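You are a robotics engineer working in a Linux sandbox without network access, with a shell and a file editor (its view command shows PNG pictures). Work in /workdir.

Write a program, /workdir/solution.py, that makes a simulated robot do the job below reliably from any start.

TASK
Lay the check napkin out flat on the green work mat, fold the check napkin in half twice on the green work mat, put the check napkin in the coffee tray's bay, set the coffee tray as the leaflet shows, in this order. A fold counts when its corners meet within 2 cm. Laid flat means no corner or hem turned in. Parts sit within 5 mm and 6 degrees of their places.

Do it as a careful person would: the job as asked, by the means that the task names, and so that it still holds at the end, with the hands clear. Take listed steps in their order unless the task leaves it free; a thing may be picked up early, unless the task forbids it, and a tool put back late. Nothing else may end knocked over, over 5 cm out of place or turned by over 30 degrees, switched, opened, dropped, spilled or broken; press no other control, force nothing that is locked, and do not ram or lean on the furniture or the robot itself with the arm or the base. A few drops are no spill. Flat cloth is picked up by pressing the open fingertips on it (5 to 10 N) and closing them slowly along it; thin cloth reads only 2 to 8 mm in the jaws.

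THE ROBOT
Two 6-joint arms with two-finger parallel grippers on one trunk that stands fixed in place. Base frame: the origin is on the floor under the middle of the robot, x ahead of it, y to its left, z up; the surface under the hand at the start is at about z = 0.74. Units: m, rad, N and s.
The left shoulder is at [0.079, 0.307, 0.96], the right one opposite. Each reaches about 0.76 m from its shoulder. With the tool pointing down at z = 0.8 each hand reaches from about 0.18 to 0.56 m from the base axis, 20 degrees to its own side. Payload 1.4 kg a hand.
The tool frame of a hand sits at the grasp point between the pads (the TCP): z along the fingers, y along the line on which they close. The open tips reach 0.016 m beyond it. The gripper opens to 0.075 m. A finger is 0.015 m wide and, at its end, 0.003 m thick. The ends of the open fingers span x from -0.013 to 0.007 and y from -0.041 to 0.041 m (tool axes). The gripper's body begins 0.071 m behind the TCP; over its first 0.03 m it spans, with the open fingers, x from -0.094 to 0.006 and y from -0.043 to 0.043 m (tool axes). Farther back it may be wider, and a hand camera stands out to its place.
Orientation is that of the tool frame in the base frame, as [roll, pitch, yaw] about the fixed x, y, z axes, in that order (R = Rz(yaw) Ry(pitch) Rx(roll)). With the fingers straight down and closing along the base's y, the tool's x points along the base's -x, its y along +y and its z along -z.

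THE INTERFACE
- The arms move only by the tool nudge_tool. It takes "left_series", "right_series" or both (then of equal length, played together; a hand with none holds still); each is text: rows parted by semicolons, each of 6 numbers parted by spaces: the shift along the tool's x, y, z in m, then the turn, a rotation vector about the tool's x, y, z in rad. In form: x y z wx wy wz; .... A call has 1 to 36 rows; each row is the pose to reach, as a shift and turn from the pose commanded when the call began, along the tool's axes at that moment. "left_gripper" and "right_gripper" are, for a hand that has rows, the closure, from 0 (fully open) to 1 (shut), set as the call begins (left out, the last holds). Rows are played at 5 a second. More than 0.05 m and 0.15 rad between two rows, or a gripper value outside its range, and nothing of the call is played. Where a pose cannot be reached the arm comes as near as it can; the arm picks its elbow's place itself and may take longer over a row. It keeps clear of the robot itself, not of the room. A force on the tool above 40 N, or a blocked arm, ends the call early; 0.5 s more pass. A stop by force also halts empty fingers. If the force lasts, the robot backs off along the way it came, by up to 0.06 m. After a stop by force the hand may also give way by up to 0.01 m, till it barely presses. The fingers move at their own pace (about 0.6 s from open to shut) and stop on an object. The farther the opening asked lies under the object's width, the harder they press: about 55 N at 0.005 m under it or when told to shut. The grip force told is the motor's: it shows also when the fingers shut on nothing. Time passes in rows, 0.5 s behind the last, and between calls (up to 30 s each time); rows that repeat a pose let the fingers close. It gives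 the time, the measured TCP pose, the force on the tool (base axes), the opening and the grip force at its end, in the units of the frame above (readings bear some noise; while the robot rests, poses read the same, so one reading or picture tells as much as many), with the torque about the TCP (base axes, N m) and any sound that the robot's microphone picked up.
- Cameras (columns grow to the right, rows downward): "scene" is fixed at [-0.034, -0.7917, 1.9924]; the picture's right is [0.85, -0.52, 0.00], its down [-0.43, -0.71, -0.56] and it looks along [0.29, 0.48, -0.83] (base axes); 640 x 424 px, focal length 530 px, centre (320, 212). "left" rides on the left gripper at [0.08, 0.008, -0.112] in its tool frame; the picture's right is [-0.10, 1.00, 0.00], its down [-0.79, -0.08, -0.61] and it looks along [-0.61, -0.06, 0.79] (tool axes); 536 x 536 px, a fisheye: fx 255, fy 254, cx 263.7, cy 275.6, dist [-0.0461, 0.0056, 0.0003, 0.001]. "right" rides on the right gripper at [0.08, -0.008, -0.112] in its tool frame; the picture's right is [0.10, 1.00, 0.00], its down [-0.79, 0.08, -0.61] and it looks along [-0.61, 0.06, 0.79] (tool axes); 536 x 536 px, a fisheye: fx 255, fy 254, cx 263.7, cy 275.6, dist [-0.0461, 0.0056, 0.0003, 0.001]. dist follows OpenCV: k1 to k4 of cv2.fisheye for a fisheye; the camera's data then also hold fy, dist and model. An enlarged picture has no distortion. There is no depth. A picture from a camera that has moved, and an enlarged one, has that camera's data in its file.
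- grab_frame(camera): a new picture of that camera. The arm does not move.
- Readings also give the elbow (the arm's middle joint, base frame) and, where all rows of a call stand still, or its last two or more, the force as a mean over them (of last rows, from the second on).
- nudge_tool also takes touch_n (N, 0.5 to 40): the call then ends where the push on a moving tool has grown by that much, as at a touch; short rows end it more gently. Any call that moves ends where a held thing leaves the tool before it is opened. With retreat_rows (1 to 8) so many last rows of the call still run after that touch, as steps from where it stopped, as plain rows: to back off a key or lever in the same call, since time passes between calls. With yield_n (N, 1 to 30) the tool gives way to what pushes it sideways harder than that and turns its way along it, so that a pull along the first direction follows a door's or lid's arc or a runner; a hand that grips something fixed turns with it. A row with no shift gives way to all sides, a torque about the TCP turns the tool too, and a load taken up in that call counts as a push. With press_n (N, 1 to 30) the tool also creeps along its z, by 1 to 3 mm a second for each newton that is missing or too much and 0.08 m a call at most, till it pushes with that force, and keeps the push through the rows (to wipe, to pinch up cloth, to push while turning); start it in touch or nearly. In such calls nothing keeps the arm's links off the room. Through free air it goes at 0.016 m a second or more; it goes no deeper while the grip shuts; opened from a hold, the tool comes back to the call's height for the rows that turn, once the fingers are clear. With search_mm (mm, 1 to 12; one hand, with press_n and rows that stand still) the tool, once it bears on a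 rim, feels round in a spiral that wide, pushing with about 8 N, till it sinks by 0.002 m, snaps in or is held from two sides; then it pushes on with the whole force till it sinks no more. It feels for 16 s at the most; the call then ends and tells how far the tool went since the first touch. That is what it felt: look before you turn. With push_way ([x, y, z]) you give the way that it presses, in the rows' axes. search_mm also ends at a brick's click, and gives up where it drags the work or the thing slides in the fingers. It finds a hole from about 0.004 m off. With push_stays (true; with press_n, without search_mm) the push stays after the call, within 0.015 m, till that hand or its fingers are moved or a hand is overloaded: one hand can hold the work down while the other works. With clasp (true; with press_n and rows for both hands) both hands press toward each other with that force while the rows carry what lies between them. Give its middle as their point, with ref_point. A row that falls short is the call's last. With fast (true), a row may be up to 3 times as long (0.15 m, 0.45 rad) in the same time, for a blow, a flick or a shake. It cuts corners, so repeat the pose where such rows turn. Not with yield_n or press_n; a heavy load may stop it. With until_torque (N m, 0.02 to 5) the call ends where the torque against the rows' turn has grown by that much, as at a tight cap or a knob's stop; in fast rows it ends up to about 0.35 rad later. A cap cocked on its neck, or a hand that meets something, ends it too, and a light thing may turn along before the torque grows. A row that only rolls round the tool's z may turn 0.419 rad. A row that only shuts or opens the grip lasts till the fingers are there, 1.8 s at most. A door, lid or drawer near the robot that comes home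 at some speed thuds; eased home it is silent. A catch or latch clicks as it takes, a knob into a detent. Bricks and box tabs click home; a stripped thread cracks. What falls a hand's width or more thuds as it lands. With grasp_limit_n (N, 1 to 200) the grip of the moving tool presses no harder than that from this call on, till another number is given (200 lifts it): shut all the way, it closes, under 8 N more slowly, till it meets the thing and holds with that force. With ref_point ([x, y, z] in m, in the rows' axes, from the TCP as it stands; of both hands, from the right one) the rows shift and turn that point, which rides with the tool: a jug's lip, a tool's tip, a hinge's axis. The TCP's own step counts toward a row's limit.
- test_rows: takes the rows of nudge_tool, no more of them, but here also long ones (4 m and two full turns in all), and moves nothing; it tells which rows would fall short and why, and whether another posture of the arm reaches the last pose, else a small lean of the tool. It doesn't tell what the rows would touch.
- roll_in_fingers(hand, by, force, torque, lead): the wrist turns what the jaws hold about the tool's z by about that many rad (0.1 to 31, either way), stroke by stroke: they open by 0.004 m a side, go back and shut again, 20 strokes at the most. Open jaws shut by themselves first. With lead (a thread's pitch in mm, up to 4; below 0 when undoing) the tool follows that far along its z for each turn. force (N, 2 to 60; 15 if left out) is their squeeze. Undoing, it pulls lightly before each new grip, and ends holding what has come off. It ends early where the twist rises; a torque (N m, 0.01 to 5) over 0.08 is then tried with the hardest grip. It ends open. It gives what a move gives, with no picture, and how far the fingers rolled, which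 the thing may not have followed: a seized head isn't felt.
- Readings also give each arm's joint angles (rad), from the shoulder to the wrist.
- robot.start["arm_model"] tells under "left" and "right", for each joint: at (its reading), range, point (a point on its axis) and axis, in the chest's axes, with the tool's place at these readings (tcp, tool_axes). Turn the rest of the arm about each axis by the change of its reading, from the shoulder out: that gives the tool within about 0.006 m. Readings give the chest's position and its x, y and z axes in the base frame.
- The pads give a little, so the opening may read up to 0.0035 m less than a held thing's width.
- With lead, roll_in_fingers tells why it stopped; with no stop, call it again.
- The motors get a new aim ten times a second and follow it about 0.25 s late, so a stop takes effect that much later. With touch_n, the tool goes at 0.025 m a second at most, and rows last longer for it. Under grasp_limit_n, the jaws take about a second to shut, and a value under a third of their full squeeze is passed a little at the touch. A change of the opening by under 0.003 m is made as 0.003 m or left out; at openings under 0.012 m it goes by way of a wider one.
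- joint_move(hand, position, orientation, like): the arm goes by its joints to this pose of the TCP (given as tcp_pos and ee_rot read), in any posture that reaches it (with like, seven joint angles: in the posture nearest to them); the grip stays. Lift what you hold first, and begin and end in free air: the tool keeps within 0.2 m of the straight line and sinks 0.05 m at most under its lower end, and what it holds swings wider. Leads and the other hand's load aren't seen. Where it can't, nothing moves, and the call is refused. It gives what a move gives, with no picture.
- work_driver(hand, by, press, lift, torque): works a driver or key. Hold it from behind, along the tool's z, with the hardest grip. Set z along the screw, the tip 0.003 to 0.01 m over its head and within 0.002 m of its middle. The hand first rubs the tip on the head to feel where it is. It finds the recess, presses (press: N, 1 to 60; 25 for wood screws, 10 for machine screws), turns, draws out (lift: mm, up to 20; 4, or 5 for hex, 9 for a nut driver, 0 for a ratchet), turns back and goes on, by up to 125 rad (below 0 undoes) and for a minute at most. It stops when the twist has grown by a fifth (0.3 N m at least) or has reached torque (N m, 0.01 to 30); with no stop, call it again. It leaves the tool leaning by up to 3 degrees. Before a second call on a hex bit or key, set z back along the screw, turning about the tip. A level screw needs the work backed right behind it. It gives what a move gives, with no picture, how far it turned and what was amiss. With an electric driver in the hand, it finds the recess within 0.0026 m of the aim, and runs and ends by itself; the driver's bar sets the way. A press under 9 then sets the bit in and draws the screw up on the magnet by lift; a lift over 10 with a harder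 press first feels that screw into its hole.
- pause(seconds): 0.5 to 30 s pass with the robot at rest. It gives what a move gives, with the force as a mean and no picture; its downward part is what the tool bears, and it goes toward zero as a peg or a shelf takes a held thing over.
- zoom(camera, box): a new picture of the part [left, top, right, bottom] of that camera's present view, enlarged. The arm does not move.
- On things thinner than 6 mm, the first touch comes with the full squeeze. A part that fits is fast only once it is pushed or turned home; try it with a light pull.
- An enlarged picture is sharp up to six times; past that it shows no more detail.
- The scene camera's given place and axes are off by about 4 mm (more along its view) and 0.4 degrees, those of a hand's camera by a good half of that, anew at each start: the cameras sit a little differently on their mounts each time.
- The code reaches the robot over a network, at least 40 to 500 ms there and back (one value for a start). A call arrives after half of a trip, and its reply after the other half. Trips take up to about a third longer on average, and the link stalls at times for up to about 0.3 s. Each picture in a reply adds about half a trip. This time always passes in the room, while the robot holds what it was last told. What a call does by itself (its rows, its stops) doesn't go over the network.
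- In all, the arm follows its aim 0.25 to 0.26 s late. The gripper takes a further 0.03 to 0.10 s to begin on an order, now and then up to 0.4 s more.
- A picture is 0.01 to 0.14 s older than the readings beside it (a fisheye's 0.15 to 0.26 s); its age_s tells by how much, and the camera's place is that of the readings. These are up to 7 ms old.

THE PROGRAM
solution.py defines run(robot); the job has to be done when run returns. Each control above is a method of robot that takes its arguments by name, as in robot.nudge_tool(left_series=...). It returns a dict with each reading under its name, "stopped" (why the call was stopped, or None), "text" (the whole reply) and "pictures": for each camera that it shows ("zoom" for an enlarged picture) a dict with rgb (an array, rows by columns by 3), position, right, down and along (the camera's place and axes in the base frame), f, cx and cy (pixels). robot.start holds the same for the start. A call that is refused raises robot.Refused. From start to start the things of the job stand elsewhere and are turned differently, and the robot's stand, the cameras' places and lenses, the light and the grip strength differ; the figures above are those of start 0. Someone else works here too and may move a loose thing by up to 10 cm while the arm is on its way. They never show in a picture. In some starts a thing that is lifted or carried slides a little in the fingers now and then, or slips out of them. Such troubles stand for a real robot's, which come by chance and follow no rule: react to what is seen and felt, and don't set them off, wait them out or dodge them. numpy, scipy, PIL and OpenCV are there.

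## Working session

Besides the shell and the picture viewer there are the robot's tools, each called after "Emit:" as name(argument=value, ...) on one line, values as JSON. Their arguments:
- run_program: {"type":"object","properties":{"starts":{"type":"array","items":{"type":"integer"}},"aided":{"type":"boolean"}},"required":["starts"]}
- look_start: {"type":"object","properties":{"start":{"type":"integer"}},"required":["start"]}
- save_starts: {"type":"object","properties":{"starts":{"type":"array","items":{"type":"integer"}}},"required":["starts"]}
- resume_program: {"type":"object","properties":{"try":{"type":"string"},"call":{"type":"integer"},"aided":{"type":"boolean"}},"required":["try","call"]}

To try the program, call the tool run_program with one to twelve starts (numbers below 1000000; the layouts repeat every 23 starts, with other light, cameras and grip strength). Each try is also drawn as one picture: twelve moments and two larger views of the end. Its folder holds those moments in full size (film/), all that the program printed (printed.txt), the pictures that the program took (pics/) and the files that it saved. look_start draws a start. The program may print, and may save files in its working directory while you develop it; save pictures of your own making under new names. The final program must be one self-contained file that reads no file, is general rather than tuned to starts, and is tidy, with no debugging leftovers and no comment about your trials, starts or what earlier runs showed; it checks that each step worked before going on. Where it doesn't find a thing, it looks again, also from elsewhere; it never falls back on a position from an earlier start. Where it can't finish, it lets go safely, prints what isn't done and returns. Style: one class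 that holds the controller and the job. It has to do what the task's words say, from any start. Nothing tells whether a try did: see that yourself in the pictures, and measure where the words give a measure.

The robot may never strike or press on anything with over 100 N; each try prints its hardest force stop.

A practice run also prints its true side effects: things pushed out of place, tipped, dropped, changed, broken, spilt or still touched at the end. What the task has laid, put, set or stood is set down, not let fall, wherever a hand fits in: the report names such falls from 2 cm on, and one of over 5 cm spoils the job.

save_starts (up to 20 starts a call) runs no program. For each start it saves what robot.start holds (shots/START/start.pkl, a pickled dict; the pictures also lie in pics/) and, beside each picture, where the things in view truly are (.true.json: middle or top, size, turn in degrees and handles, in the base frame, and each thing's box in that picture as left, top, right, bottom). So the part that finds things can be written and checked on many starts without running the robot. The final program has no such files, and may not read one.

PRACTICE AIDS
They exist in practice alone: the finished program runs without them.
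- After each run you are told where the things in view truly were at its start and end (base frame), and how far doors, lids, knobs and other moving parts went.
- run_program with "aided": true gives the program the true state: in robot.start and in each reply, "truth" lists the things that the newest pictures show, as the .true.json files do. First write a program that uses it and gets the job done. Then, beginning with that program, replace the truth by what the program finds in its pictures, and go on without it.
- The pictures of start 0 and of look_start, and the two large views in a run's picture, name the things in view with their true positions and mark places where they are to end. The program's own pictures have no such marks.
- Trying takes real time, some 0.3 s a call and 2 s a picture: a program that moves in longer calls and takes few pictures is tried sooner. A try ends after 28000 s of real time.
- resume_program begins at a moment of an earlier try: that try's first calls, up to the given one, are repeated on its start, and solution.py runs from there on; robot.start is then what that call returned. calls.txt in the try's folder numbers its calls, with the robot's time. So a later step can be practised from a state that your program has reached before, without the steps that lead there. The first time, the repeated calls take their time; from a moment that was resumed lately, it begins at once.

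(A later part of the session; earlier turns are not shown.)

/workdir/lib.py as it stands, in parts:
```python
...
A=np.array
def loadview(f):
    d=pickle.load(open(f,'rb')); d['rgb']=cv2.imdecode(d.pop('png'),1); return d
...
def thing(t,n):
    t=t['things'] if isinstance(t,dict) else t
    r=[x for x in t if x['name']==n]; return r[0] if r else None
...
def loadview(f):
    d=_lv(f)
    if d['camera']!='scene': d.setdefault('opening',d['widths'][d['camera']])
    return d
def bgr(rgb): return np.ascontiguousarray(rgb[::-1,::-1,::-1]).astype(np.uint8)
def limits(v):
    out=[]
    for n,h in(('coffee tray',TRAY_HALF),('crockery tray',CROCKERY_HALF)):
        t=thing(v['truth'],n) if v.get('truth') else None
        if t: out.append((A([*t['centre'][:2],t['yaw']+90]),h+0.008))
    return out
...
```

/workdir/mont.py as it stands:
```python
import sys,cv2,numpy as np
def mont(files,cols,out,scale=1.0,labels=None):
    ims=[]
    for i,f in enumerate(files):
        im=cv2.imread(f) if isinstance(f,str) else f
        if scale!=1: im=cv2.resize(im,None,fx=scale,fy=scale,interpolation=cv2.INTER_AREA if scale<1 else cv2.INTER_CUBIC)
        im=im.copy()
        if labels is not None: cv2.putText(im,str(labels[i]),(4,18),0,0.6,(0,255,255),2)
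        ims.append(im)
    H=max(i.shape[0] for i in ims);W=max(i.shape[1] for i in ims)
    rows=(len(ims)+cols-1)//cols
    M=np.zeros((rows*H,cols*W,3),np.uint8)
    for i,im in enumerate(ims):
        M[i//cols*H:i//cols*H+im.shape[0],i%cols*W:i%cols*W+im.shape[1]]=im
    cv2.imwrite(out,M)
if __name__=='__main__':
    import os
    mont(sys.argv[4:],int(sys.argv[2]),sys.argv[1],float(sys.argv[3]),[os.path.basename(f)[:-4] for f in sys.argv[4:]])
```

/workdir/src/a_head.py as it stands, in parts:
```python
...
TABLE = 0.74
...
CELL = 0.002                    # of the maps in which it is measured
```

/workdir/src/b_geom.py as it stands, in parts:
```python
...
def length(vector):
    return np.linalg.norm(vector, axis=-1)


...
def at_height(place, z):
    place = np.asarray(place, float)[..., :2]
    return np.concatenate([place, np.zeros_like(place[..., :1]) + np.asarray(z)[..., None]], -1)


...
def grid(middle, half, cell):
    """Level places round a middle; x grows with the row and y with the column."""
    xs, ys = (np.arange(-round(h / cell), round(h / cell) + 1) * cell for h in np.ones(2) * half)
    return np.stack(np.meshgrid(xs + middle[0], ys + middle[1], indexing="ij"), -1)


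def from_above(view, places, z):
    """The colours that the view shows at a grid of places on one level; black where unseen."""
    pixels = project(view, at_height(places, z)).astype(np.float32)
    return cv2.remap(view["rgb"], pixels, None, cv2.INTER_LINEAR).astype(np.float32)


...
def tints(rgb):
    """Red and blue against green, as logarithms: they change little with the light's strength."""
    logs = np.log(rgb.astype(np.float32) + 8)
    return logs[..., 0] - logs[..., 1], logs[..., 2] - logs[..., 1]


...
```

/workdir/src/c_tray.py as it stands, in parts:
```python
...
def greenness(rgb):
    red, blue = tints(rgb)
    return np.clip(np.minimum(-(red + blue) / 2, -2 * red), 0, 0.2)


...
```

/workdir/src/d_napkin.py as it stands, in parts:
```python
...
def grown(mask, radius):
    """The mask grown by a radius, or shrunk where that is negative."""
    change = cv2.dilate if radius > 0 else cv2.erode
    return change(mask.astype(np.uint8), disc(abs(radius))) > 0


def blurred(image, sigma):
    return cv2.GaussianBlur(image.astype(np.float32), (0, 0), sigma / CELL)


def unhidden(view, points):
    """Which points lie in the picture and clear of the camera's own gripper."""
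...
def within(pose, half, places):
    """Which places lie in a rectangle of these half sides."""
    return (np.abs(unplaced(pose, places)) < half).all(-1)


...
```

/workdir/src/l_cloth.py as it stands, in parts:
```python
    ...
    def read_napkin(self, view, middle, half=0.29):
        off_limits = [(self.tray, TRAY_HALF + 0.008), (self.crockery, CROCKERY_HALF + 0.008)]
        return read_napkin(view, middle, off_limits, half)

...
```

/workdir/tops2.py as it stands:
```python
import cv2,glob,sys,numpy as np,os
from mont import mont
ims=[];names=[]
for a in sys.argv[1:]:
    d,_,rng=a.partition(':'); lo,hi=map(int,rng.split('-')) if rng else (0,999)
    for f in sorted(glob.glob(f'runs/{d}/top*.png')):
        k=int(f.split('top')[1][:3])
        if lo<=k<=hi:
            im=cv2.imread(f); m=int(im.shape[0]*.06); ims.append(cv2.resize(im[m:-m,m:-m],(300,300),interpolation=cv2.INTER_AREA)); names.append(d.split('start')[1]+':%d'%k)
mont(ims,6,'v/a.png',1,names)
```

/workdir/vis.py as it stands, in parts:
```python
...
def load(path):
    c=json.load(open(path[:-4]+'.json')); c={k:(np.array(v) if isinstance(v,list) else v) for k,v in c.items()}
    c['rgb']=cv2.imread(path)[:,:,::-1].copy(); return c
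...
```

View /workdir/v/a.png

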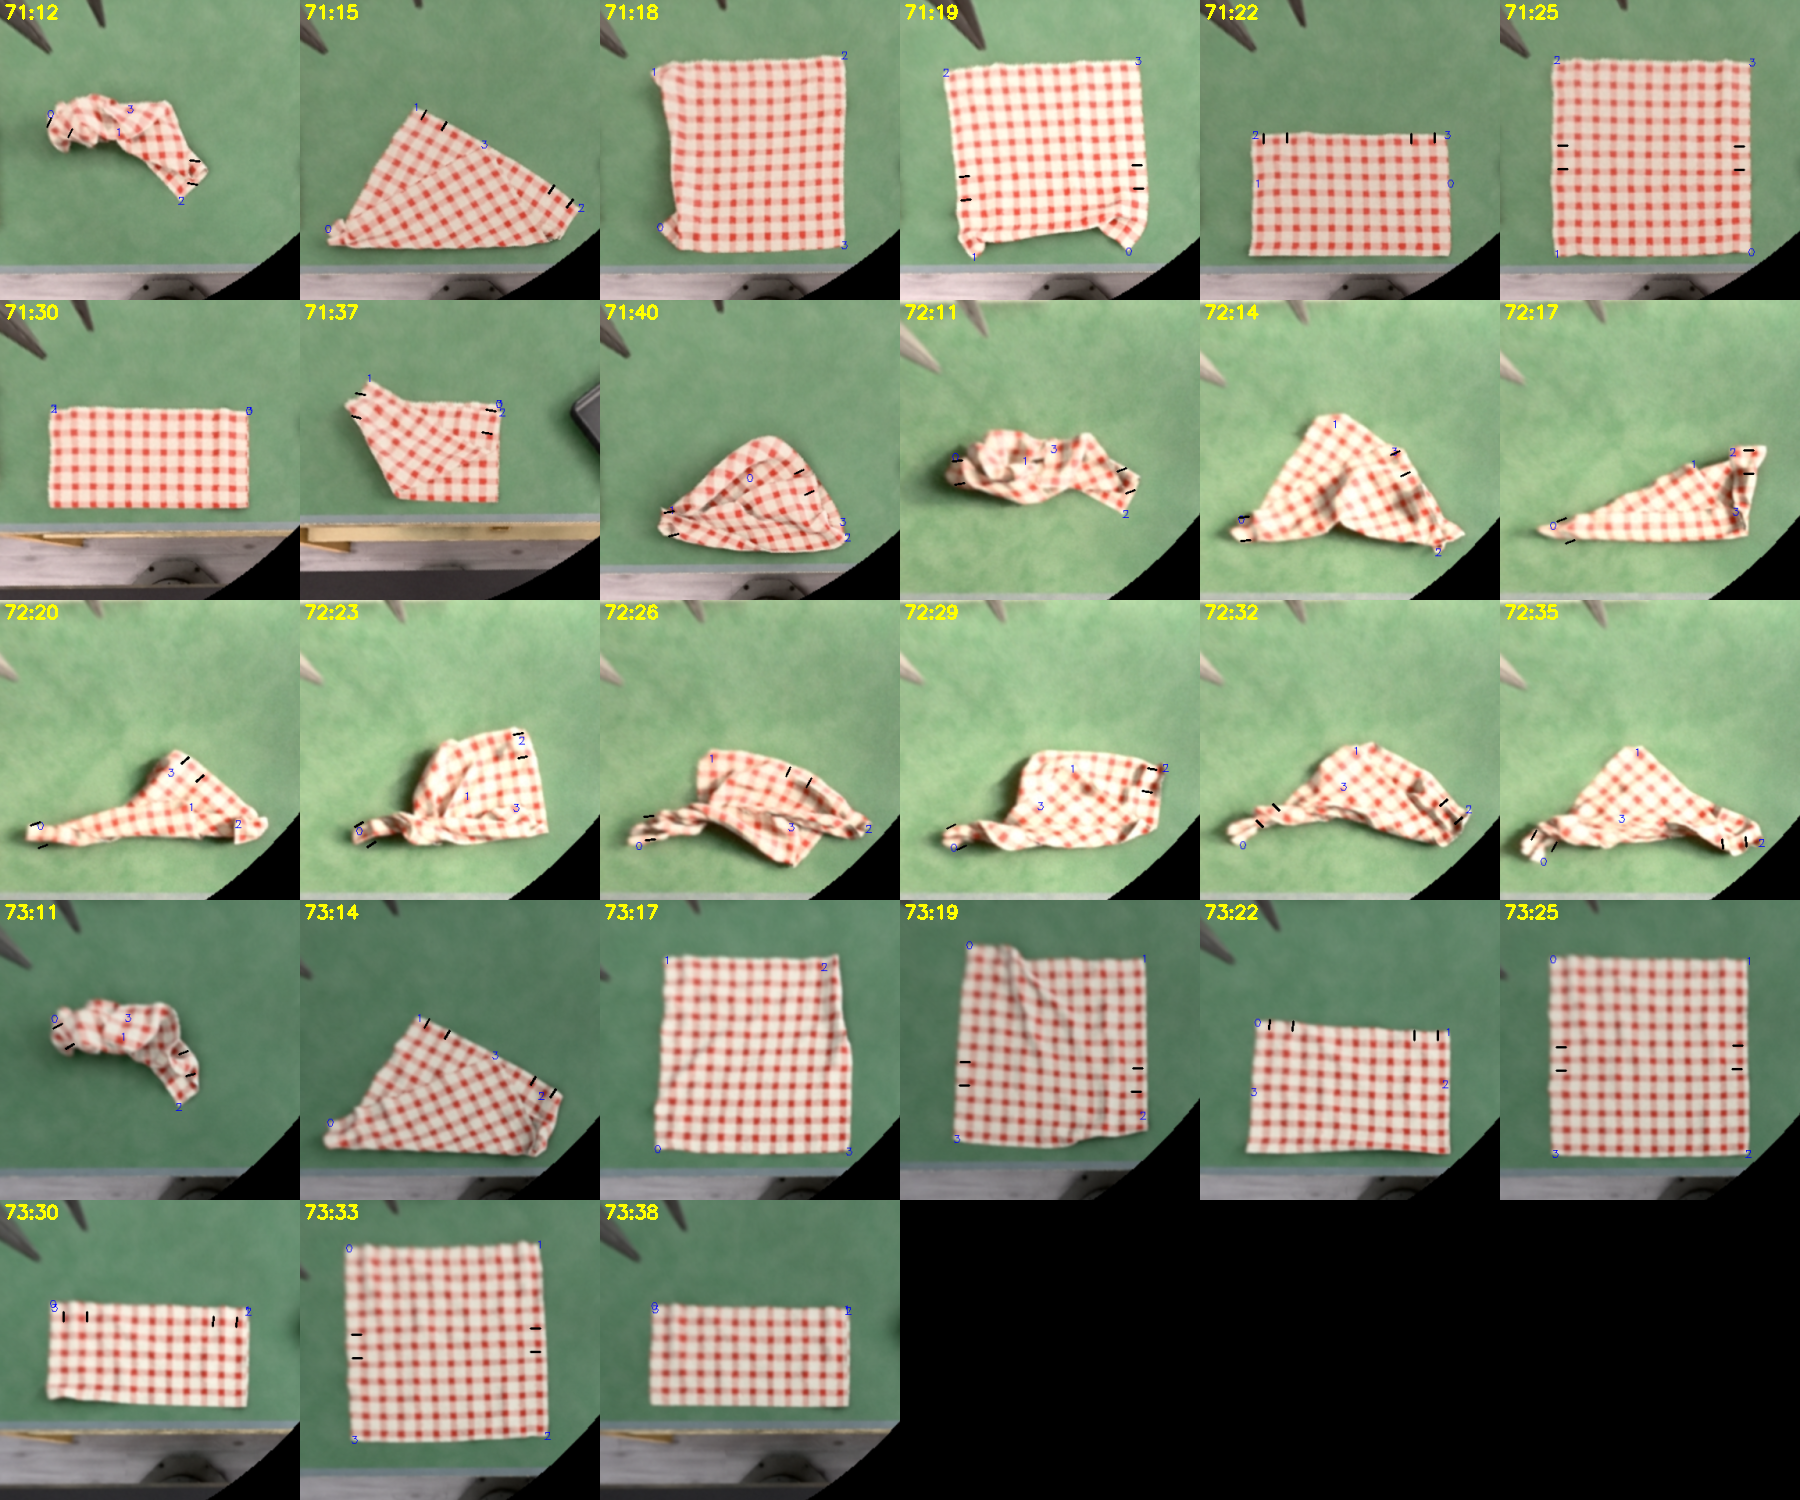

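```bash
cd /workdir && python3 tops2.py 113_start76:1-200 113_start78:20-200 113_start79:20-200 113_start80:12-200
```

```text
(no output)
```

View /workdir/v/a.png

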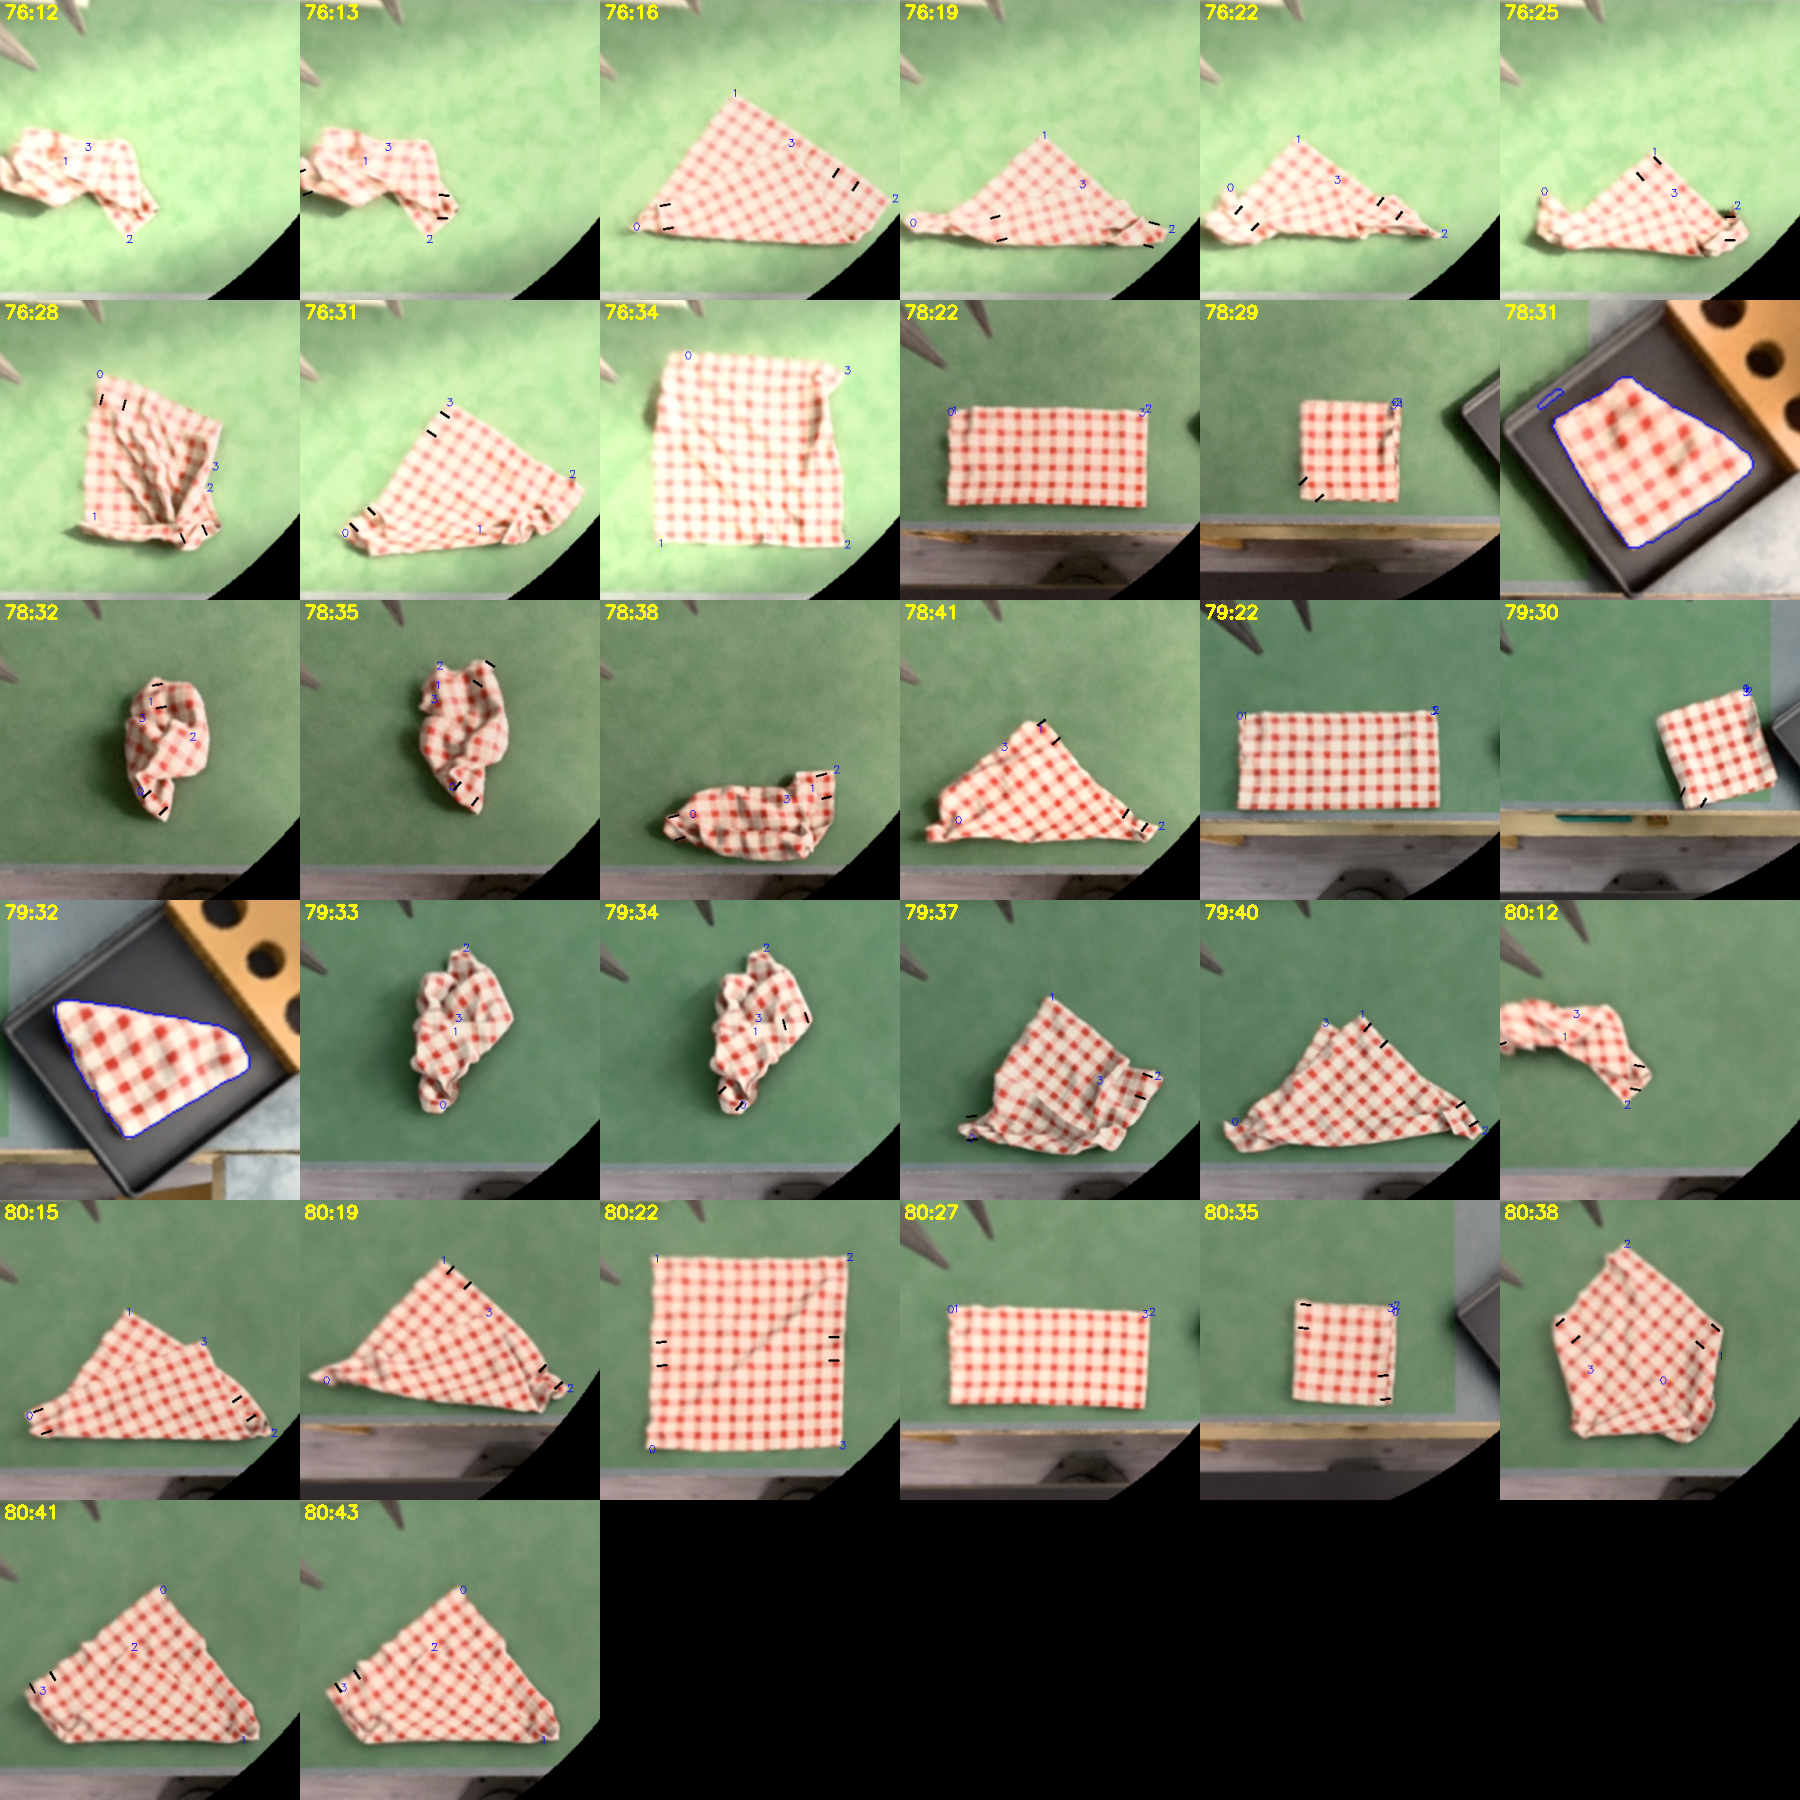

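```bash
cd /workdir && cat > t93.py <<'EOF'
from lib import *
import sys
ims=[];names=[]
for d in sys.argv[1:]:
  for f in sorted(glob.glob(f'runs/{d}/view*.pkl')):
    v=loadview(f)
    if v['by'] not in('find_napkin',): continue
    t=thing(v['truth'],'check napkin'); n=read_napkin(v,A(t['centre'][:2]),limits(v))
    if not n: print(f,'none'); continue
    rgb=n['rgb'].copy(); rgb[grown(n['mask'],.002)&~n['mask']]=(0,0,255); ims.append(bgr(rgb)); names.append(f[-7:-4]+' %.2f/%.2f'%(n['area'],t['lies_open']))
mont(ims,5,'v/a.png',1.2,names)
EOF
python3 t93.py 113_start76; grep -n "def tints" -A8 src/*.py; grep -n "def greenness" -A6 src/*.py; grep "^  hem\|^SHIFT\|^W \|^SPAN" runs/113_start76/log.txt | head -20
```

```text
src/b_geom.py:176:def tints(rgb):
src/b_geom.py-177-    """Red and blue against green, as logarithms: they change little with the light's strength."""
src/b_geom.py-178-    logs = np.log(rgb.astype(np.float32) + 8)
src/b_geom.py-179-    return logs[..., 0] - logs[..., 1], logs[..., 2] - logs[..., 1]
src/b_geom.py-180-
src/b_geom.py-181-
src/b_geom.py-182-def best_match(image, places, pattern, half, headings, margin):
src/b_geom.py-183-    """Score and pose (x, y, heading) at which a pattern, a function of own places, fits best."""
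src/b_geom.py-184-    cell = places[1, 0, 0] - places[0, 0, 0]
src/c_tray.py:75:def greenness(rgb):
src/c_tray.py-76-    red, blue = tints(rgb)
src/c_tray.py-77-    return np.clip(np.minimum(-(red + blue) / 2, -2 * red), 0, 0.2)
src/c_tray.py-78-
src/c_tray.py-79-
src/c_tray.py-80-def crockery_pattern(own):
src/c_tray.py-81-    beyond = (np.abs(own) - CROCKERY_HALF).max(-1)
SHIFT left [ 0.016  -0.0047] 0.7421063
SHIFT right [-0.0011 -0.0006] 0.96591514
W [0.0016, 0.0024]
SPAN 0.34056529808399466 0.33918325794834703
SHIFT left [ 0.     -0.0025] 0.94332576
SHIFT right [ 0.002  -0.0084] 0.9195668
W [0.0022, 0.0016]
SPAN 0.338 0.3313213071732548
SHIFT left [ 0.0007 -0.0081] 0.9476973
SHIFT right [-0.0019 -0.0083] 0.93617266
W [0.0027, 0.0022]
SPAN 0.30071688772271843 0.2928564701398373
SHIFT left [-0.0037  0.0251] 0.8868111
SHIFT right [-0.004  -0.0068] 0.9561423
W [0.0019, 0.0024]
SPAN 0.30768609394180557 0.2962538246973445
SHIFT left [ 0.0007 -0.0047] 0.94079626
SHIFT right [-0.0055 -0.0077] 0.89011365
W [0.0019, 0.0027]
SPAN 0.18564148355346594 0.1777328606350852
```

View /workdir/v/a.png

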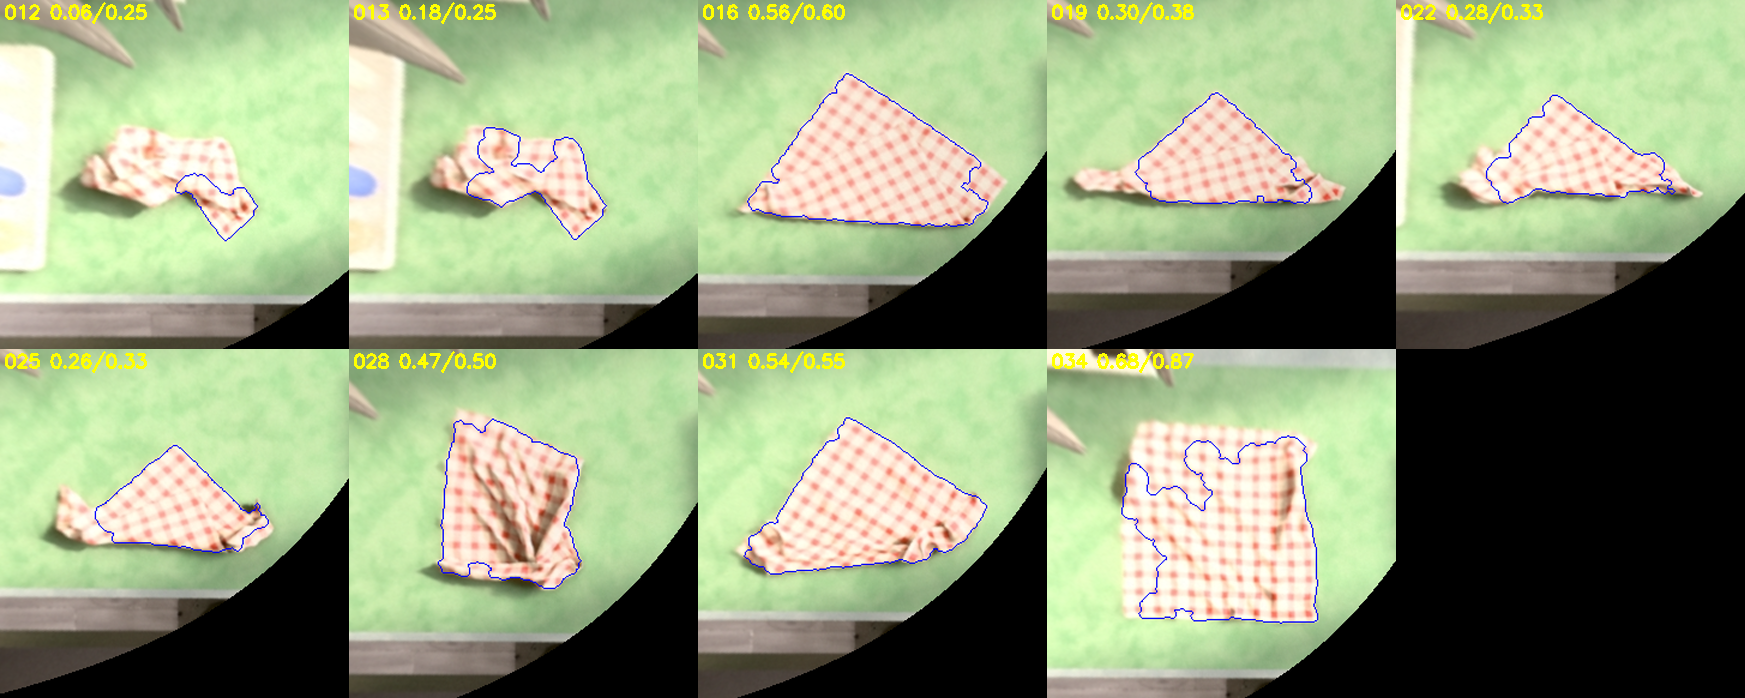

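```bash
cd /workdir && cat > t94.py <<'EOF'
from lib import *
import sys
seen={}
for d in sorted(glob.glob('runs/1[01]*')):
  fs=sorted(glob.glob(d+'/view*.pkl')); k=0
  for f in fs:
    v=pickle.load(open(f,'rb'))
    if v['by']!='find_napkin' or not v['truth']: continue
    t=thing(v['truth'],'check napkin')
    if not t or t['lies_open']<.45: continue
    v=loadview(f); places=grid(A(t['centre'][:2]),.29,CELL); rgb=from_above(v,places,TABLE+.002); free=unhidden(v,at_height(places,TABLE))
    for p,s in limits(v): free&=~within(p,s,places)
    green=free&(greenness(rgb)>.06); R,B=tints(rgb); r0,b0=np.median(R[green]),np.median(B[green]); red=R-r0; blue=B-b0
    near=length(places-A(t['centre'][:2]))<.05
    c=red-blurred(np.clip(red,.25,1),.008)
    print(d[5:],v['camera'][0],'mat',np.median(rgb[green],0).round(),'r0 %.2f b0 %.2f'%(r0,b0),'red',np.percentile(red[near],[5,50,95]).round(2),'c %.2f'%np.percentile(c[near],95),'r+2b',np.percentile((red+2*blue)[near&(c>.07)],[10,50]).round(2),'light %.2f'%(np.median(rgb[near,0])/np.median(rgb[green,0])),'R',np.median(rgb[near,0]).round(), 'top %.2f'%np.sort(red[free])[-150])
    break
EOF
python3 t94.py | sort -k12 | cut -c1-170
```

```text
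100_start42 r mat [163. 199. 144.] r0 -0.20 b0 -0.31 red [0.2  0.27 0.63] c 0.26 r+2b [0.84 0.93] light 1.56 R 255.0 top 0.76
113_start76 r mat [184. 221. 160.] r0 -0.17 b0 -0.30 red [0.23 0.3  0.54] c 0.18 r+2b [0.89 0.96] light 1.37 R 252.0 top 0.63
112_start64 r mat [127. 152. 114.] r0 -0.17 b0 -0.27 red [0.23 0.39 1.04] c 0.53 r+2b [0.88 1.07] light 2.01 R 255.0 top 1.23
101_start46 r mat [112. 144. 107.] r0 -0.24 b0 -0.28 red [0.26 0.43 1.12] c 0.58 r+2b [0.89 1.02] light 2.21 R 248.0 top 1.36
112_start68 r mat [143. 181. 134.] r0 -0.24 b0 -0.29 red [0.27 0.41 0.92] c 0.40 r+2b [0.93 1.05] light 1.78 R 254.0 top 1.16
113_start74 r mat [115. 147. 107.] r0 -0.23 b0 -0.30 red [0.27 0.42 1.11] c 0.56 r+2b [0.94 1.09] light 2.21 R 254.0 top 1.33
111_start58 r mat [120. 162. 129.] r0 -0.28 b0 -0.21 red [0.28 0.38 1.12] c 0.59 r+2b [0.88 1.09] light 2.12 R 255.0 top 1.33
113_start81 r mat [126. 165. 129.] r0 -0.25 b0 -0.23 red [0.28 0.41 0.97] c 0.45 r+2b [0.87 1.04] light 2.02 R 254.0 top 1.16
112_start66 r mat [116. 149. 114.] r0 -0.24 b0 -0.25 red [0.29 0.42 0.88] c 0.36 r+2b [0.91 1.03] light 2.01 R 233.0 top 1.04
112_start61 r mat [121. 159. 124.] r0 -0.26 b0 -0.23 red [0.29 0.43 0.93] c 0.39 r+2b [0.88 1.01] light 2.11 R 255.0 top 1.09
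113_start78 r mat [119. 145. 108.] r0 -0.18 b0 -0.28 red [0.29 0.43 1.01] c 0.46 r+2b [0.91 1.04] light 2.05 R 244.0 top 1.23
110_start50 r mat [128. 163. 120.] r0 -0.23 b0 -0.29 red [0.29 0.43 1.02] c 0.46 r+2b [0.94 1.08] light 1.97 R 252.0 top 1.17
113_start77 r mat [131. 168. 125.] r0 -0.23 b0 -0.28 red [0.29 0.43 1.09] c 0.52 r+2b [0.91 1.05] light 1.82 R 239.0 top 1.31
101_start45 r mat [117. 155. 113.] r0 -0.26 b0 -0.30 red [0.3  0.42 0.86] c 0.34 r+2b [0.93 1.04] light 2.05 R 240.0 top 1.17
112_start62 r mat [130. 170. 131.] r0 -0.26 b0 -0.25 red [0.3  0.43 0.88] c 0.37 r+2b [0.89 1.02] light 1.92 R 250.0 top 1.14
111_start59 r mat [127. 156. 113.] r0 -0.20 b0 -0.30 red [0.3  0.43 0.96] c 0.42 r+2b [0.94 1.06] light 1.87 R 238.0 top 1.17
113_start70 r mat [119. 155. 115.] r0 -0.24 b0 -0.28 red [0.3  0.44 1.07] c 0.51 r+2b [0.93 1.06] light 2.09 R 249.0 top 1.25
113_start71 r mat [114. 144. 110.] r0 -0.22 b0 -0.26 red [0.3  0.44 1.08] c 0.52 r+2b [0.95 1.12] light 1.96 R 224.0 top 1.21
112_start63 r mat [116. 153. 113.] r0 -0.26 b0 -0.29 red [0.31 0.45 0.99] c 0.44 r+2b [0.91 1.04] light 2.15 R 249.0 top 1.25
110_start51 r mat [115. 162. 126.] r0 -0.32 b0 -0.23 red [0.31 0.45 1.07] c 0.50 r+2b [0.92 1.08] light 2.10 R 241.0 top 1.21
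110_start53 r mat [109. 135.  98.] r0 -0.20 b0 -0.30 red [0.31 0.45 1.11] c 0.54 r+2b [0.94 1.07] light 2.23 R 243.0 top 1.32
112_start65 r mat [106. 143. 112.] r0 -0.28 b0 -0.23 red [0.31 0.45 1.13] c 0.55 r+2b [0.92 1.1 ] light 2.19 R 232.0 top 1.29
113_start75 r mat [107. 149. 119.] r0 -0.31 b0 -0.21 red [0.31 0.46 1.15] c 0.56 r+2b [0.93 1.1 ] light 2.33 R 249.0 top 1.35
100_start39 r mat [137. 191. 156.] r0 -0.32 b0 -0.20 red [0.32 0.33 1.01] c 0.51 r+2b [0.86 1.05] light 1.86 R 255.0 top 1.24
112_start67 r mat [116. 164. 138.] r0 -0.32 b0 -0.16 red [0.32 0.44 1.  ] c 0.45 r+2b [0.9  1.06] light 2.08 R 241.0 top 1.17
113_start80 r mat [110. 137. 104.] r0 -0.21 b0 -0.26 red [0.32 0.45 0.96] c 0.40 r+2b [0.92 1.05] light 2.17 R 239.0 top 1.14
112_start69 r mat [114. 154. 123.] r0 -0.28 b0 -0.21 red [0.32 0.45 1.01] c 0.44 r+2b [0.92 1.06] light 2.19 R 250.0 top 1.18
101_start44 r mat [108. 140. 109.] r0 -0.24 b0 -0.24 red [0.32 0.46 1.08] c 0.50 r+2b [0.95 1.12] light 2.29 R 247.0 top 1.29
113_start79 r mat [101. 136. 103.] r0 -0.27 b0 -0.26 red [0.33 0.47 1.18] c 0.58 r+2b [0.97 1.14] light 2.38 R 240.0 top 1.35
111_start56 r mat [101. 130.  95.] r0 -0.23 b0 -0.30 red [0.33 0.48 1.15] c 0.56 r+2b [0.99 1.13] light 2.44 R 246.0 top 1.38
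100_start41 r mat [ 95. 123.  94.] r0 -0.24 b0 -0.25 red [0.32 0.45 1.02] c 0.45 r+2b [0.92 1.08] light 2.25 R 214.0 top 1.29
110_start52 r mat [ 87. 119.  92.] r0 -0.29 b0 -0.24 red [0.33 0.47 1.03] c 0.45 r+2b [0.95 1.08] light 2.38 R 207.0 top 1.20
100_start43 r mat [ 94. 128.  98.] r0 -0.29 b0 -0.26 red [0.33 0.47 1.14] c 0.55 r+2b [0.95 1.1 ] light 2.43 R 228.0 top 1.33
111_start57 r mat [ 93. 126.  93.] r0 -0.29 b0 -0.29 red [0.33 0.49 1.18] c 0.59 r+2b [0.98 1.11] light 2.35 R 219.0 top 1.38
112_start60 r mat [ 89. 123.  96.] r0 -0.31 b0 -0.23 red [0.34 0.48 1.21] c 0.61 r+2b [0.97 1.15] light 2.44 R 217.0 top 1.40
113_start73 r mat [ 83. 117.  91.] r0 -0.32 b0 -0.23 red [0.34 0.49 1.08] c 0.48 r+2b [0.97 1.11] light 2.43 R 202.0 top 1.29
110_start54 r mat [ 94. 126.  90.] r0 -0.28 b0 -0.31 red [0.34 0.49 1.19] c 0.59 r+2b [1.   1.14] light 2.52 R 237.0 top 1.40
101_start47 r mat [ 82. 119.  90.] r0 -0.35 b0 -0.27 red [0.37 0.51 1.07] c 0.47 r+2b [1.   1.14] light 2.57 R 211.0 top 1.37
111_start55 r mat [ 87. 121.  90.] r0 -0.30 b0 -0.27 red [0.37 0.52 1.2 ] c 0.58 r+2b [1.03 1.2 ] light 2.57 R 224.0 top 1.46
101_start48 r mat [ 88. 130. 101.] r0 -0.36 b0 -0.23 red [0.37 0.52 1.25] c 0.61 r+2b [1.01 1.22] light 2.62 R 231.0 top 1.47
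100_start40 r mat [ 83. 116.  90.] r0 -0.31 b0 -0.23 red [0.37 0.52 1.25] c 0.61 r+2b [1.02 1.21] light 2.64 R 219.0 top 1.48
```

```bash
cd /workdir && for d in runs/113*; do grep -B1 "^FOLD2" $d/log.txt | grep "^W" | tr '\n' ' '; grep "^FOLD2\|^L out\|^L gripped\|^L down" $d/log.txt | sed "s|^|${d:14} |; s/ hz .*//" | cut -c1-150; done; python3 t78.py 113; grep "^W\|^SHIFT\|^  hem\|^FAILED\|^TROUB" runs/113_start80/log.txt | tail -14;  grep -B4 "^FAILED\|^TROUB" runs/113_start7[89]/log.txt | cut -c1-250
```

```text
W [0.0023] 70 FOLD2 held [-80.5 -43.2] dragged [2.  3.3] shift [-0.2 -2.8] landing [ 0.3799 -0.1971]
70 L out open 0.26 y [56, 0, -3, 2] x [-4, 0, 7, 1] z [21, 14, 1, 1] D [8, 13, 15, 57, 58, 63] top 30
70 L gripped open 0.24 y [5, 0, -1, 5] x [0, 0, 3, -2] z [6, 5, 1, 1] D [5, 5, 5, 7, 8, 8] top 33
70 L down open 0.24 y [-3, 0, 4, -1] x [-3, 0, -2, -5] z [13, 11, 8, 7] D [5, 5, 6, 6, 7, 9] top 35
W [0.0095] 71 FOLD2 held [-82.1 -37.2] dragged [1.1 0.9] shift [ 3.9 -2.3] landing [ 0.3769 -0.2289]
71 L out open 0.34 y [-228, 0, -228, -228] x [-35, 0, -48, -35] z [2, 1, 11, 3] D [1, 15, 16, 231, 231, 233] top 31
W [0.0023] 73 FOLD2 held [-85.9 -39.3] dragged [4.2 5.3] shift [ 1. -2.] landing [ 0.375  -0.1998]
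73 L out open 0.25 y [-15, 0, -1, -5] x [-3, 0, -2, -25] z [1, 3, 2, 4] D [2, 14, 15, 23, 24, 26] top 21
W [0.0025] 74 FOLD2 held [-80.8 -39.2] dragged [1.7 1.9] shift [ 4.  -1.7] landing [ 0.3773 -0.2005]
74 L out open 0.26 y [-1, 0, -3, 6] x [-6, 0, 0, -2] z [7, 3, 1, 1] D [4, 7, 7, 9, 9, 10] top 18
74 L gripped open 0.23 y [4, 0, -3, 5] x [0, 0, -5, -6] z [4, 2, 1, 1] D [4, 6, 7, 8, 8, 9] top 34
74 L down open 0.22 y [-4, 0, -2, -4] x [-3, 0, 5, -2] z [10, 9, 7, 7] D [3, 5, 5, 6, 7, 9] top 41
W [0.003] 75 FOLD2 held [-86.4 -39.3] dragged [ 5.7 -1.1] shift [ 2.7 -3.8] landing [ 0.373  -0.2505]
75 L out open 0.26 y [12, 0, -9, -4] x [8, 0, 16, 14] z [17, 3, 1, 1] D [5, 15, 18, 20, 23, 28] top 21
75 L gripped open 0.22 y [7, 0, -8, -1] x [2, 0, 5, 3] z [9, 3, 1, 1] D [4, 7, 9, 10, 11, 17] top 38
75 L down open 0.22 y [-4, 0, 12, 7] x [-3, 0, 0, -5] z [11, 9, 7, 7] D [5, 7, 9, 12, 12, 17] top 40
W [0.0022] 77 FOLD2 held [-79.3 -33.9] dragged [2.7 0. ] shift [ 0. -6.] landing [ 0.3785 -0.2094]
77 L out open 0.26 y [-20, 0, -22, -20] x [-2, 0, -3, -4] z [1, 9, 6, 4] D [3, 4, 5, 21, 22, 22] top 18
77 L gripped open 0.23 y [-9, 0, -12, -9] x [1, 0, 0, 0] z [1, 5, 8, 3] D [2, 6, 8, 9, 10, 12] top 34
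77 L down open 0.23 y [7, 0, 7, 6] x [8, 0, 11, 8] z [7, 12, 15, 9] D [2, 7, 9, 10, 12, 13] top 38
W [0.0023] 78 FOLD2 held [-79.  -40.5] dragged [2.  2.3] shift [ 0.8 -3. ] landing [ 0.3779 -0.1984]
78 L out open 0.26 y [16, 0, -60, -49] x [-8, 0, 14, 8] z [13, 19, 1, 1] D [13, 19, 53, 64, 68, 80] top 29
78 L gripped open 0.23 y [8, 0, 1, 11] x [1, 0, 3, -2] z [8, 5, 1, 1] D [5, 8, 9, 10, 11, 12] top 30
78 L down open 0.19 y [-3, 0, 4, -2] x [-5, 0, -5, -10] z [13, 11, 7, 7] D [6, 8, 8, 8, 9, 11] top 34
W [0.0024] 79 FOLD2 held [-78.1 -42. ] dragged [3.4 1.9] shift [ 1.3 -2. ] landing [ 0.408  -0.2262]
79 L out open 0.26 y [48, 0, -5, -1] x [-9, 0, -3, -3] z [24, 15, 2, 1] D [4, 14, 14, 50, 54, 58] top 33
79 L gripped open 0.23 y [0, 0, -6, -1] x [1, 0, -3, -4] z [4, 3, 1, 1] D [1, 5, 5, 6, 7, 8] top 31
79 L down open 0.15 y [3, 0, 3, -1] x [-2, 0, -1, -4] z [26, 22, 21, 17] D [3, 5, 5, 6, 6, 10] top 37
W [0.0025] 80 FOLD2 held [-87.5 -47.6] dragged [-1.2  3.2] shift [ 4.  -2.3] landing [ 0.3686 -0.1928]
80 L out open 0.26 y [60, 0, -8, 3] x [-4, 0, 9, 4] z [16, 3, 2, 1] D [5, 12, 12, 59, 62, 71] top 30
W [0.0023] 81 FOLD2 held [-79.2 -42.6] dragged [ 0.9 -0.4] shift [ 1.9 -2. ] landing [ 0.3776 -0.1972]
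81 L out open 0.26 y [4, 0, 7, 11] x [-6, 0, 18, 14] z [17, 1, 1, 1] D [6, 18, 18, 19, 27, 29] top 28
81 L gripped open 0.23 y [3, 0, 6, 10] x [2, 0, 9, 6] z [8, 1, 1, 1] D [5, 8, 10, 11, 11, 12] top 31
81 L down open 0.23 y [0, 0, 7, 5] x [-4, 0, -7, -9] z [14, 8, 7, 7] D [3, 7, 10, 10, 10, 10] top 40
113_70 skew -16 T-B: L [1, -8] R [6, -7] sh [7, 4] L,N,R,F [164, 333, 162, 338]
      D 8 x [-3, 3, -1, 0] y [3, -3, -3, 2] z [1, 1, 5, 7] land [-1, -1] | sh FL,NL,NR,C [4, 1, 3, 3] L,N,R,F [166, 165, 166, 169]
113_71 skew   0 T-B: L [1, 2] R [0, 0] sh [6, 5] L,N,R,F [171, 340, 164, 337]
113_73 skew   4 T-B: L [6, 3] R [3, 1] sh [4, 4] L,N,R,F [162, 339, 169, 338]
113_73 skew   7 T-B: L [5, 2] R [3, 3] sh [3, 6] L,N,R,F [169, 339, 163, 335]
113_74 skew -16 T-B: L [3, -9] R [1, -10] sh [7, 4] L,N,R,F [161, 336, 164, 336]
      D 9 x [-1, 1, 7, 7] y [5, -5, -2, 2] z [1, 1, 2, 3] land [7, 0] | sh FL,NL,NR,C [5, 4, 1, 3] L,N,R,F [166, 168, 170, 169]
113_75 skew -10 T-B: L [1, -4] R [2, -6] sh [8, 2] L,N,R,F [166, 336, 160, 336]
      D 15 x [-1, 1, -5, -3] y [4, -4, 5, 10] z [1, 1, 3, 5] land [-4, 7] | sh FL,NL,NR,C [1, 4, 3, 2] L,N,R,F [165, 172, 163, 170]
113_77 skew  -1 T-B: L [2, -3] R [-1, 2] sh [2, 2] L,N,R,F [167, 338, 162, 326]
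      D 15 x [1, -1, 1, 4] y [1, -1, -5, 10] z [1, 2, 5, 3] land [3, 3] | sh FL,NL,NR,C [5, 5, 5, 2] L,N,R,F [171, 167, 165, 165]
113_78 skew -21 T-B: L [2, -7] R [6, -11] sh [8, 3] L,N,R,F [162, 336, 162, 334]
      D 13 x [-3, 3, 0, 2] y [5, -5, -7, 2] z [1, 1, 5, 9] land [1, -3] | sh FL,NL,NR,C [7, 1, 3, 0] L,N,R,F [168, 163, 165, 167]
113_79 skew -18 T-B: L [1, -9] R [1, -4] sh [4, 3] L,N,R,F [163, 339, 160, 335]
      D 8 x [-1, 1, 5, 6] y [3, -3, 4, 3] z [1, 2, 3, 4] land [6, 3] | sh FL,NL,NR,C [6, 2, 5, 4] L,N,R,F [166, 160, 171, 167]
113_80 skew -20 T-B: L [1, -9] R [4, -11] sh [5, 3] L,N,R,F [162, 332, 162, 340]
      D 15 x [-3, 3, -5, -9] y [6, -6, -1, -3] z [1, 2, 3, 11] land [-7, -2] | sh FL,NL,NR,C [1, 2, 6, 11] L,N,R,F [165, 169, 167, 171]
113_81 skew -27 T-B: L [-6, -14] R [4, -4] sh [4, 1] L,N,R,F [163, 336, 161, 336]
      D 13 x [-3, 3, -8, -7] y [2, -2, -10, -8] z [1, 1, 1, 6] land [-7, -9] | sh FL,NL,NR,C [6, 4, 6, 6] L,N,R,F [168, 165, 167, 169]
SHIFT left [-0.0035 -0.0126] 0.9554881
SHIFT right [0.0038 0.0012] 0.9760887
W [0.0018, 0.0018]
  hem 105 14 [(array([0.41 , 0.182]), 31, 0), (array([0.545, 0.014]), 36, 35)]
  hem 101 14 [(array([0.407, 0.186]), 31, 0), (array([0.545, 0.013]), 35, 35)]
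  hem 80 17 [(array([ 0.539, -0.031]), -51, 35), (array([ 0.363, -0.167]), -46, 0)]
SHIFT left [-0.0028 -0.0057] 0.9734971
W [0.0]
FAILED a pinch came up empty 
  hem 102 39 [(array([0.412, 0.174]), 35, 0), (array([0.545, 0.011]), 35, 35)]
  hem 78 17 [(array([ 0.537, -0.032]), -50, 35), (array([ 0.366, -0.165]), -45, 0)]
SHIFT left [-0.004 -0.004] 0.9774939
W [0.0]
FAILED a pinch came up empty 
runs/113_start78/log.txt-  jaws<shut_on_cloth c226 t 328.0 1222 r [ 0.35  -0.     0.743] err [-0.  0. -1.] F [1.3, 0.8, 10.5] w 0.0013 57.9
runs/113_start78/log.txt-  shut_on_cloth<pinch c227 t 329.2 1229 l [ 0.548 -0.039  0.752] err [-1.  4. -7.] F [-1.1, -0.3, -0.6] w 0.0033 57.6
runs/113_start78/log.txt-  shut_on_cloth<pinch c227 t 329.2 1229 r [ 0.347 -0.004  0.749] err [-4. -3. -5.] F [0.2, 0.4, -0.7] w 0.0013 57.9
runs/113_start78/log.txt-W [0.0033, 0.0013]
runs/113_start78/log.txt:TROUBLE an arm fell short [('right hand out of reach, approached as far as the arm can', 'row 6 (row 6: the arm would meet the other arm; short by 0.007 m and 0.0 rad)')]
runs/113_start78/log.txt-  hang<spread_by_tips c228 t 331.0 1241 l [ 0.536 -0.021  0.918] err [0. 0. 0.] F [0.1, -0.5, 0.6] w 0.0033 58.1
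runs/113_start78/log.txt-  hang<spread_by_tips c228 t 331.0 1241 r [ 0.362 -0.014  0.91 ] err [0. 0. 0.] F [0.0, -0.9, -1.0] w 0.0013 57.7
runs/113_start78/log.txt:FAILED an arm fell short 
runs/113_start78/log.txt:TROUBLE an arm fell short [('right hand out of reach, approached as far as the arm can', 'row 1 (row 1: the arm would meet the other arm; short by 0.021 m and 0.0 rad)')]
runs/113_start78/log.txt-  attempt<release_napkin c229 t 332.0 1247 l [ 0.56  -0.015  0.922] err [0. 0. 0.] F [-5.1, 1.9, -2.4] w 0.0033 58.1
runs/113_start78/log.txt-  attempt<release_napkin c229 t 332.0 1247 r [ 0.368 -0.011  0.918] err [0. 0. 0.] F [-2.5, -2.8, -1.3] w 0.0013 58.5
runs/113_start78/log.txt:FAILED an arm fell short 
--
runs/113_start79/log.txt-NAP look [[0.412, 0.013, 0.741], [0.538, -0.008, 0.741], [0.68, -0.027, 0.742], [0.56, -0.014, 0.745]] 0.26 0.797
runs/113_start79/log.txt-SAVED v33 call 207 clock 309.0
runs/113_start79/log.txt-QUAD area 0.271 short [16, 15, 10, 21] stray 18 sides [159, 167, 173, 252] skew -123 last None 1
runs/113_start79/log.txt-L folds None open 0.26 y [21, 0, -19, -6] x [-126, 0, 142, 22] z [1, 1, 2, 5] D [23, 121, 128, 143, 150, 271] top 57 hz 299 t 309.0
runs/113_start79/log.txt:TROUBLE an arm fell short [('left hand out of reach, approached as far as the arm can', 'row 12 (row 12: the arm would meet the other arm; short by 0.008 m and 0.017 rad)')]
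runs/113_start79/log.txt-  hover<spread_by_tips c208 t 313.3 1131 l [0.423 0.033 0.86 ] err [0. 0. 0.] F [-2.7, 2.0, -0.5] w 0.04 0.0
runs/113_start79/log.txt-  hover<spread_by_tips c208 t 313.3 1131 r [ 0.625 -0.051  0.855] err [0. 0. 0.] F [-4.6, -2.0, -0.6] w 0.0398 0.1
runs/113_start79/log.txt:FAILED an arm fell short 
```

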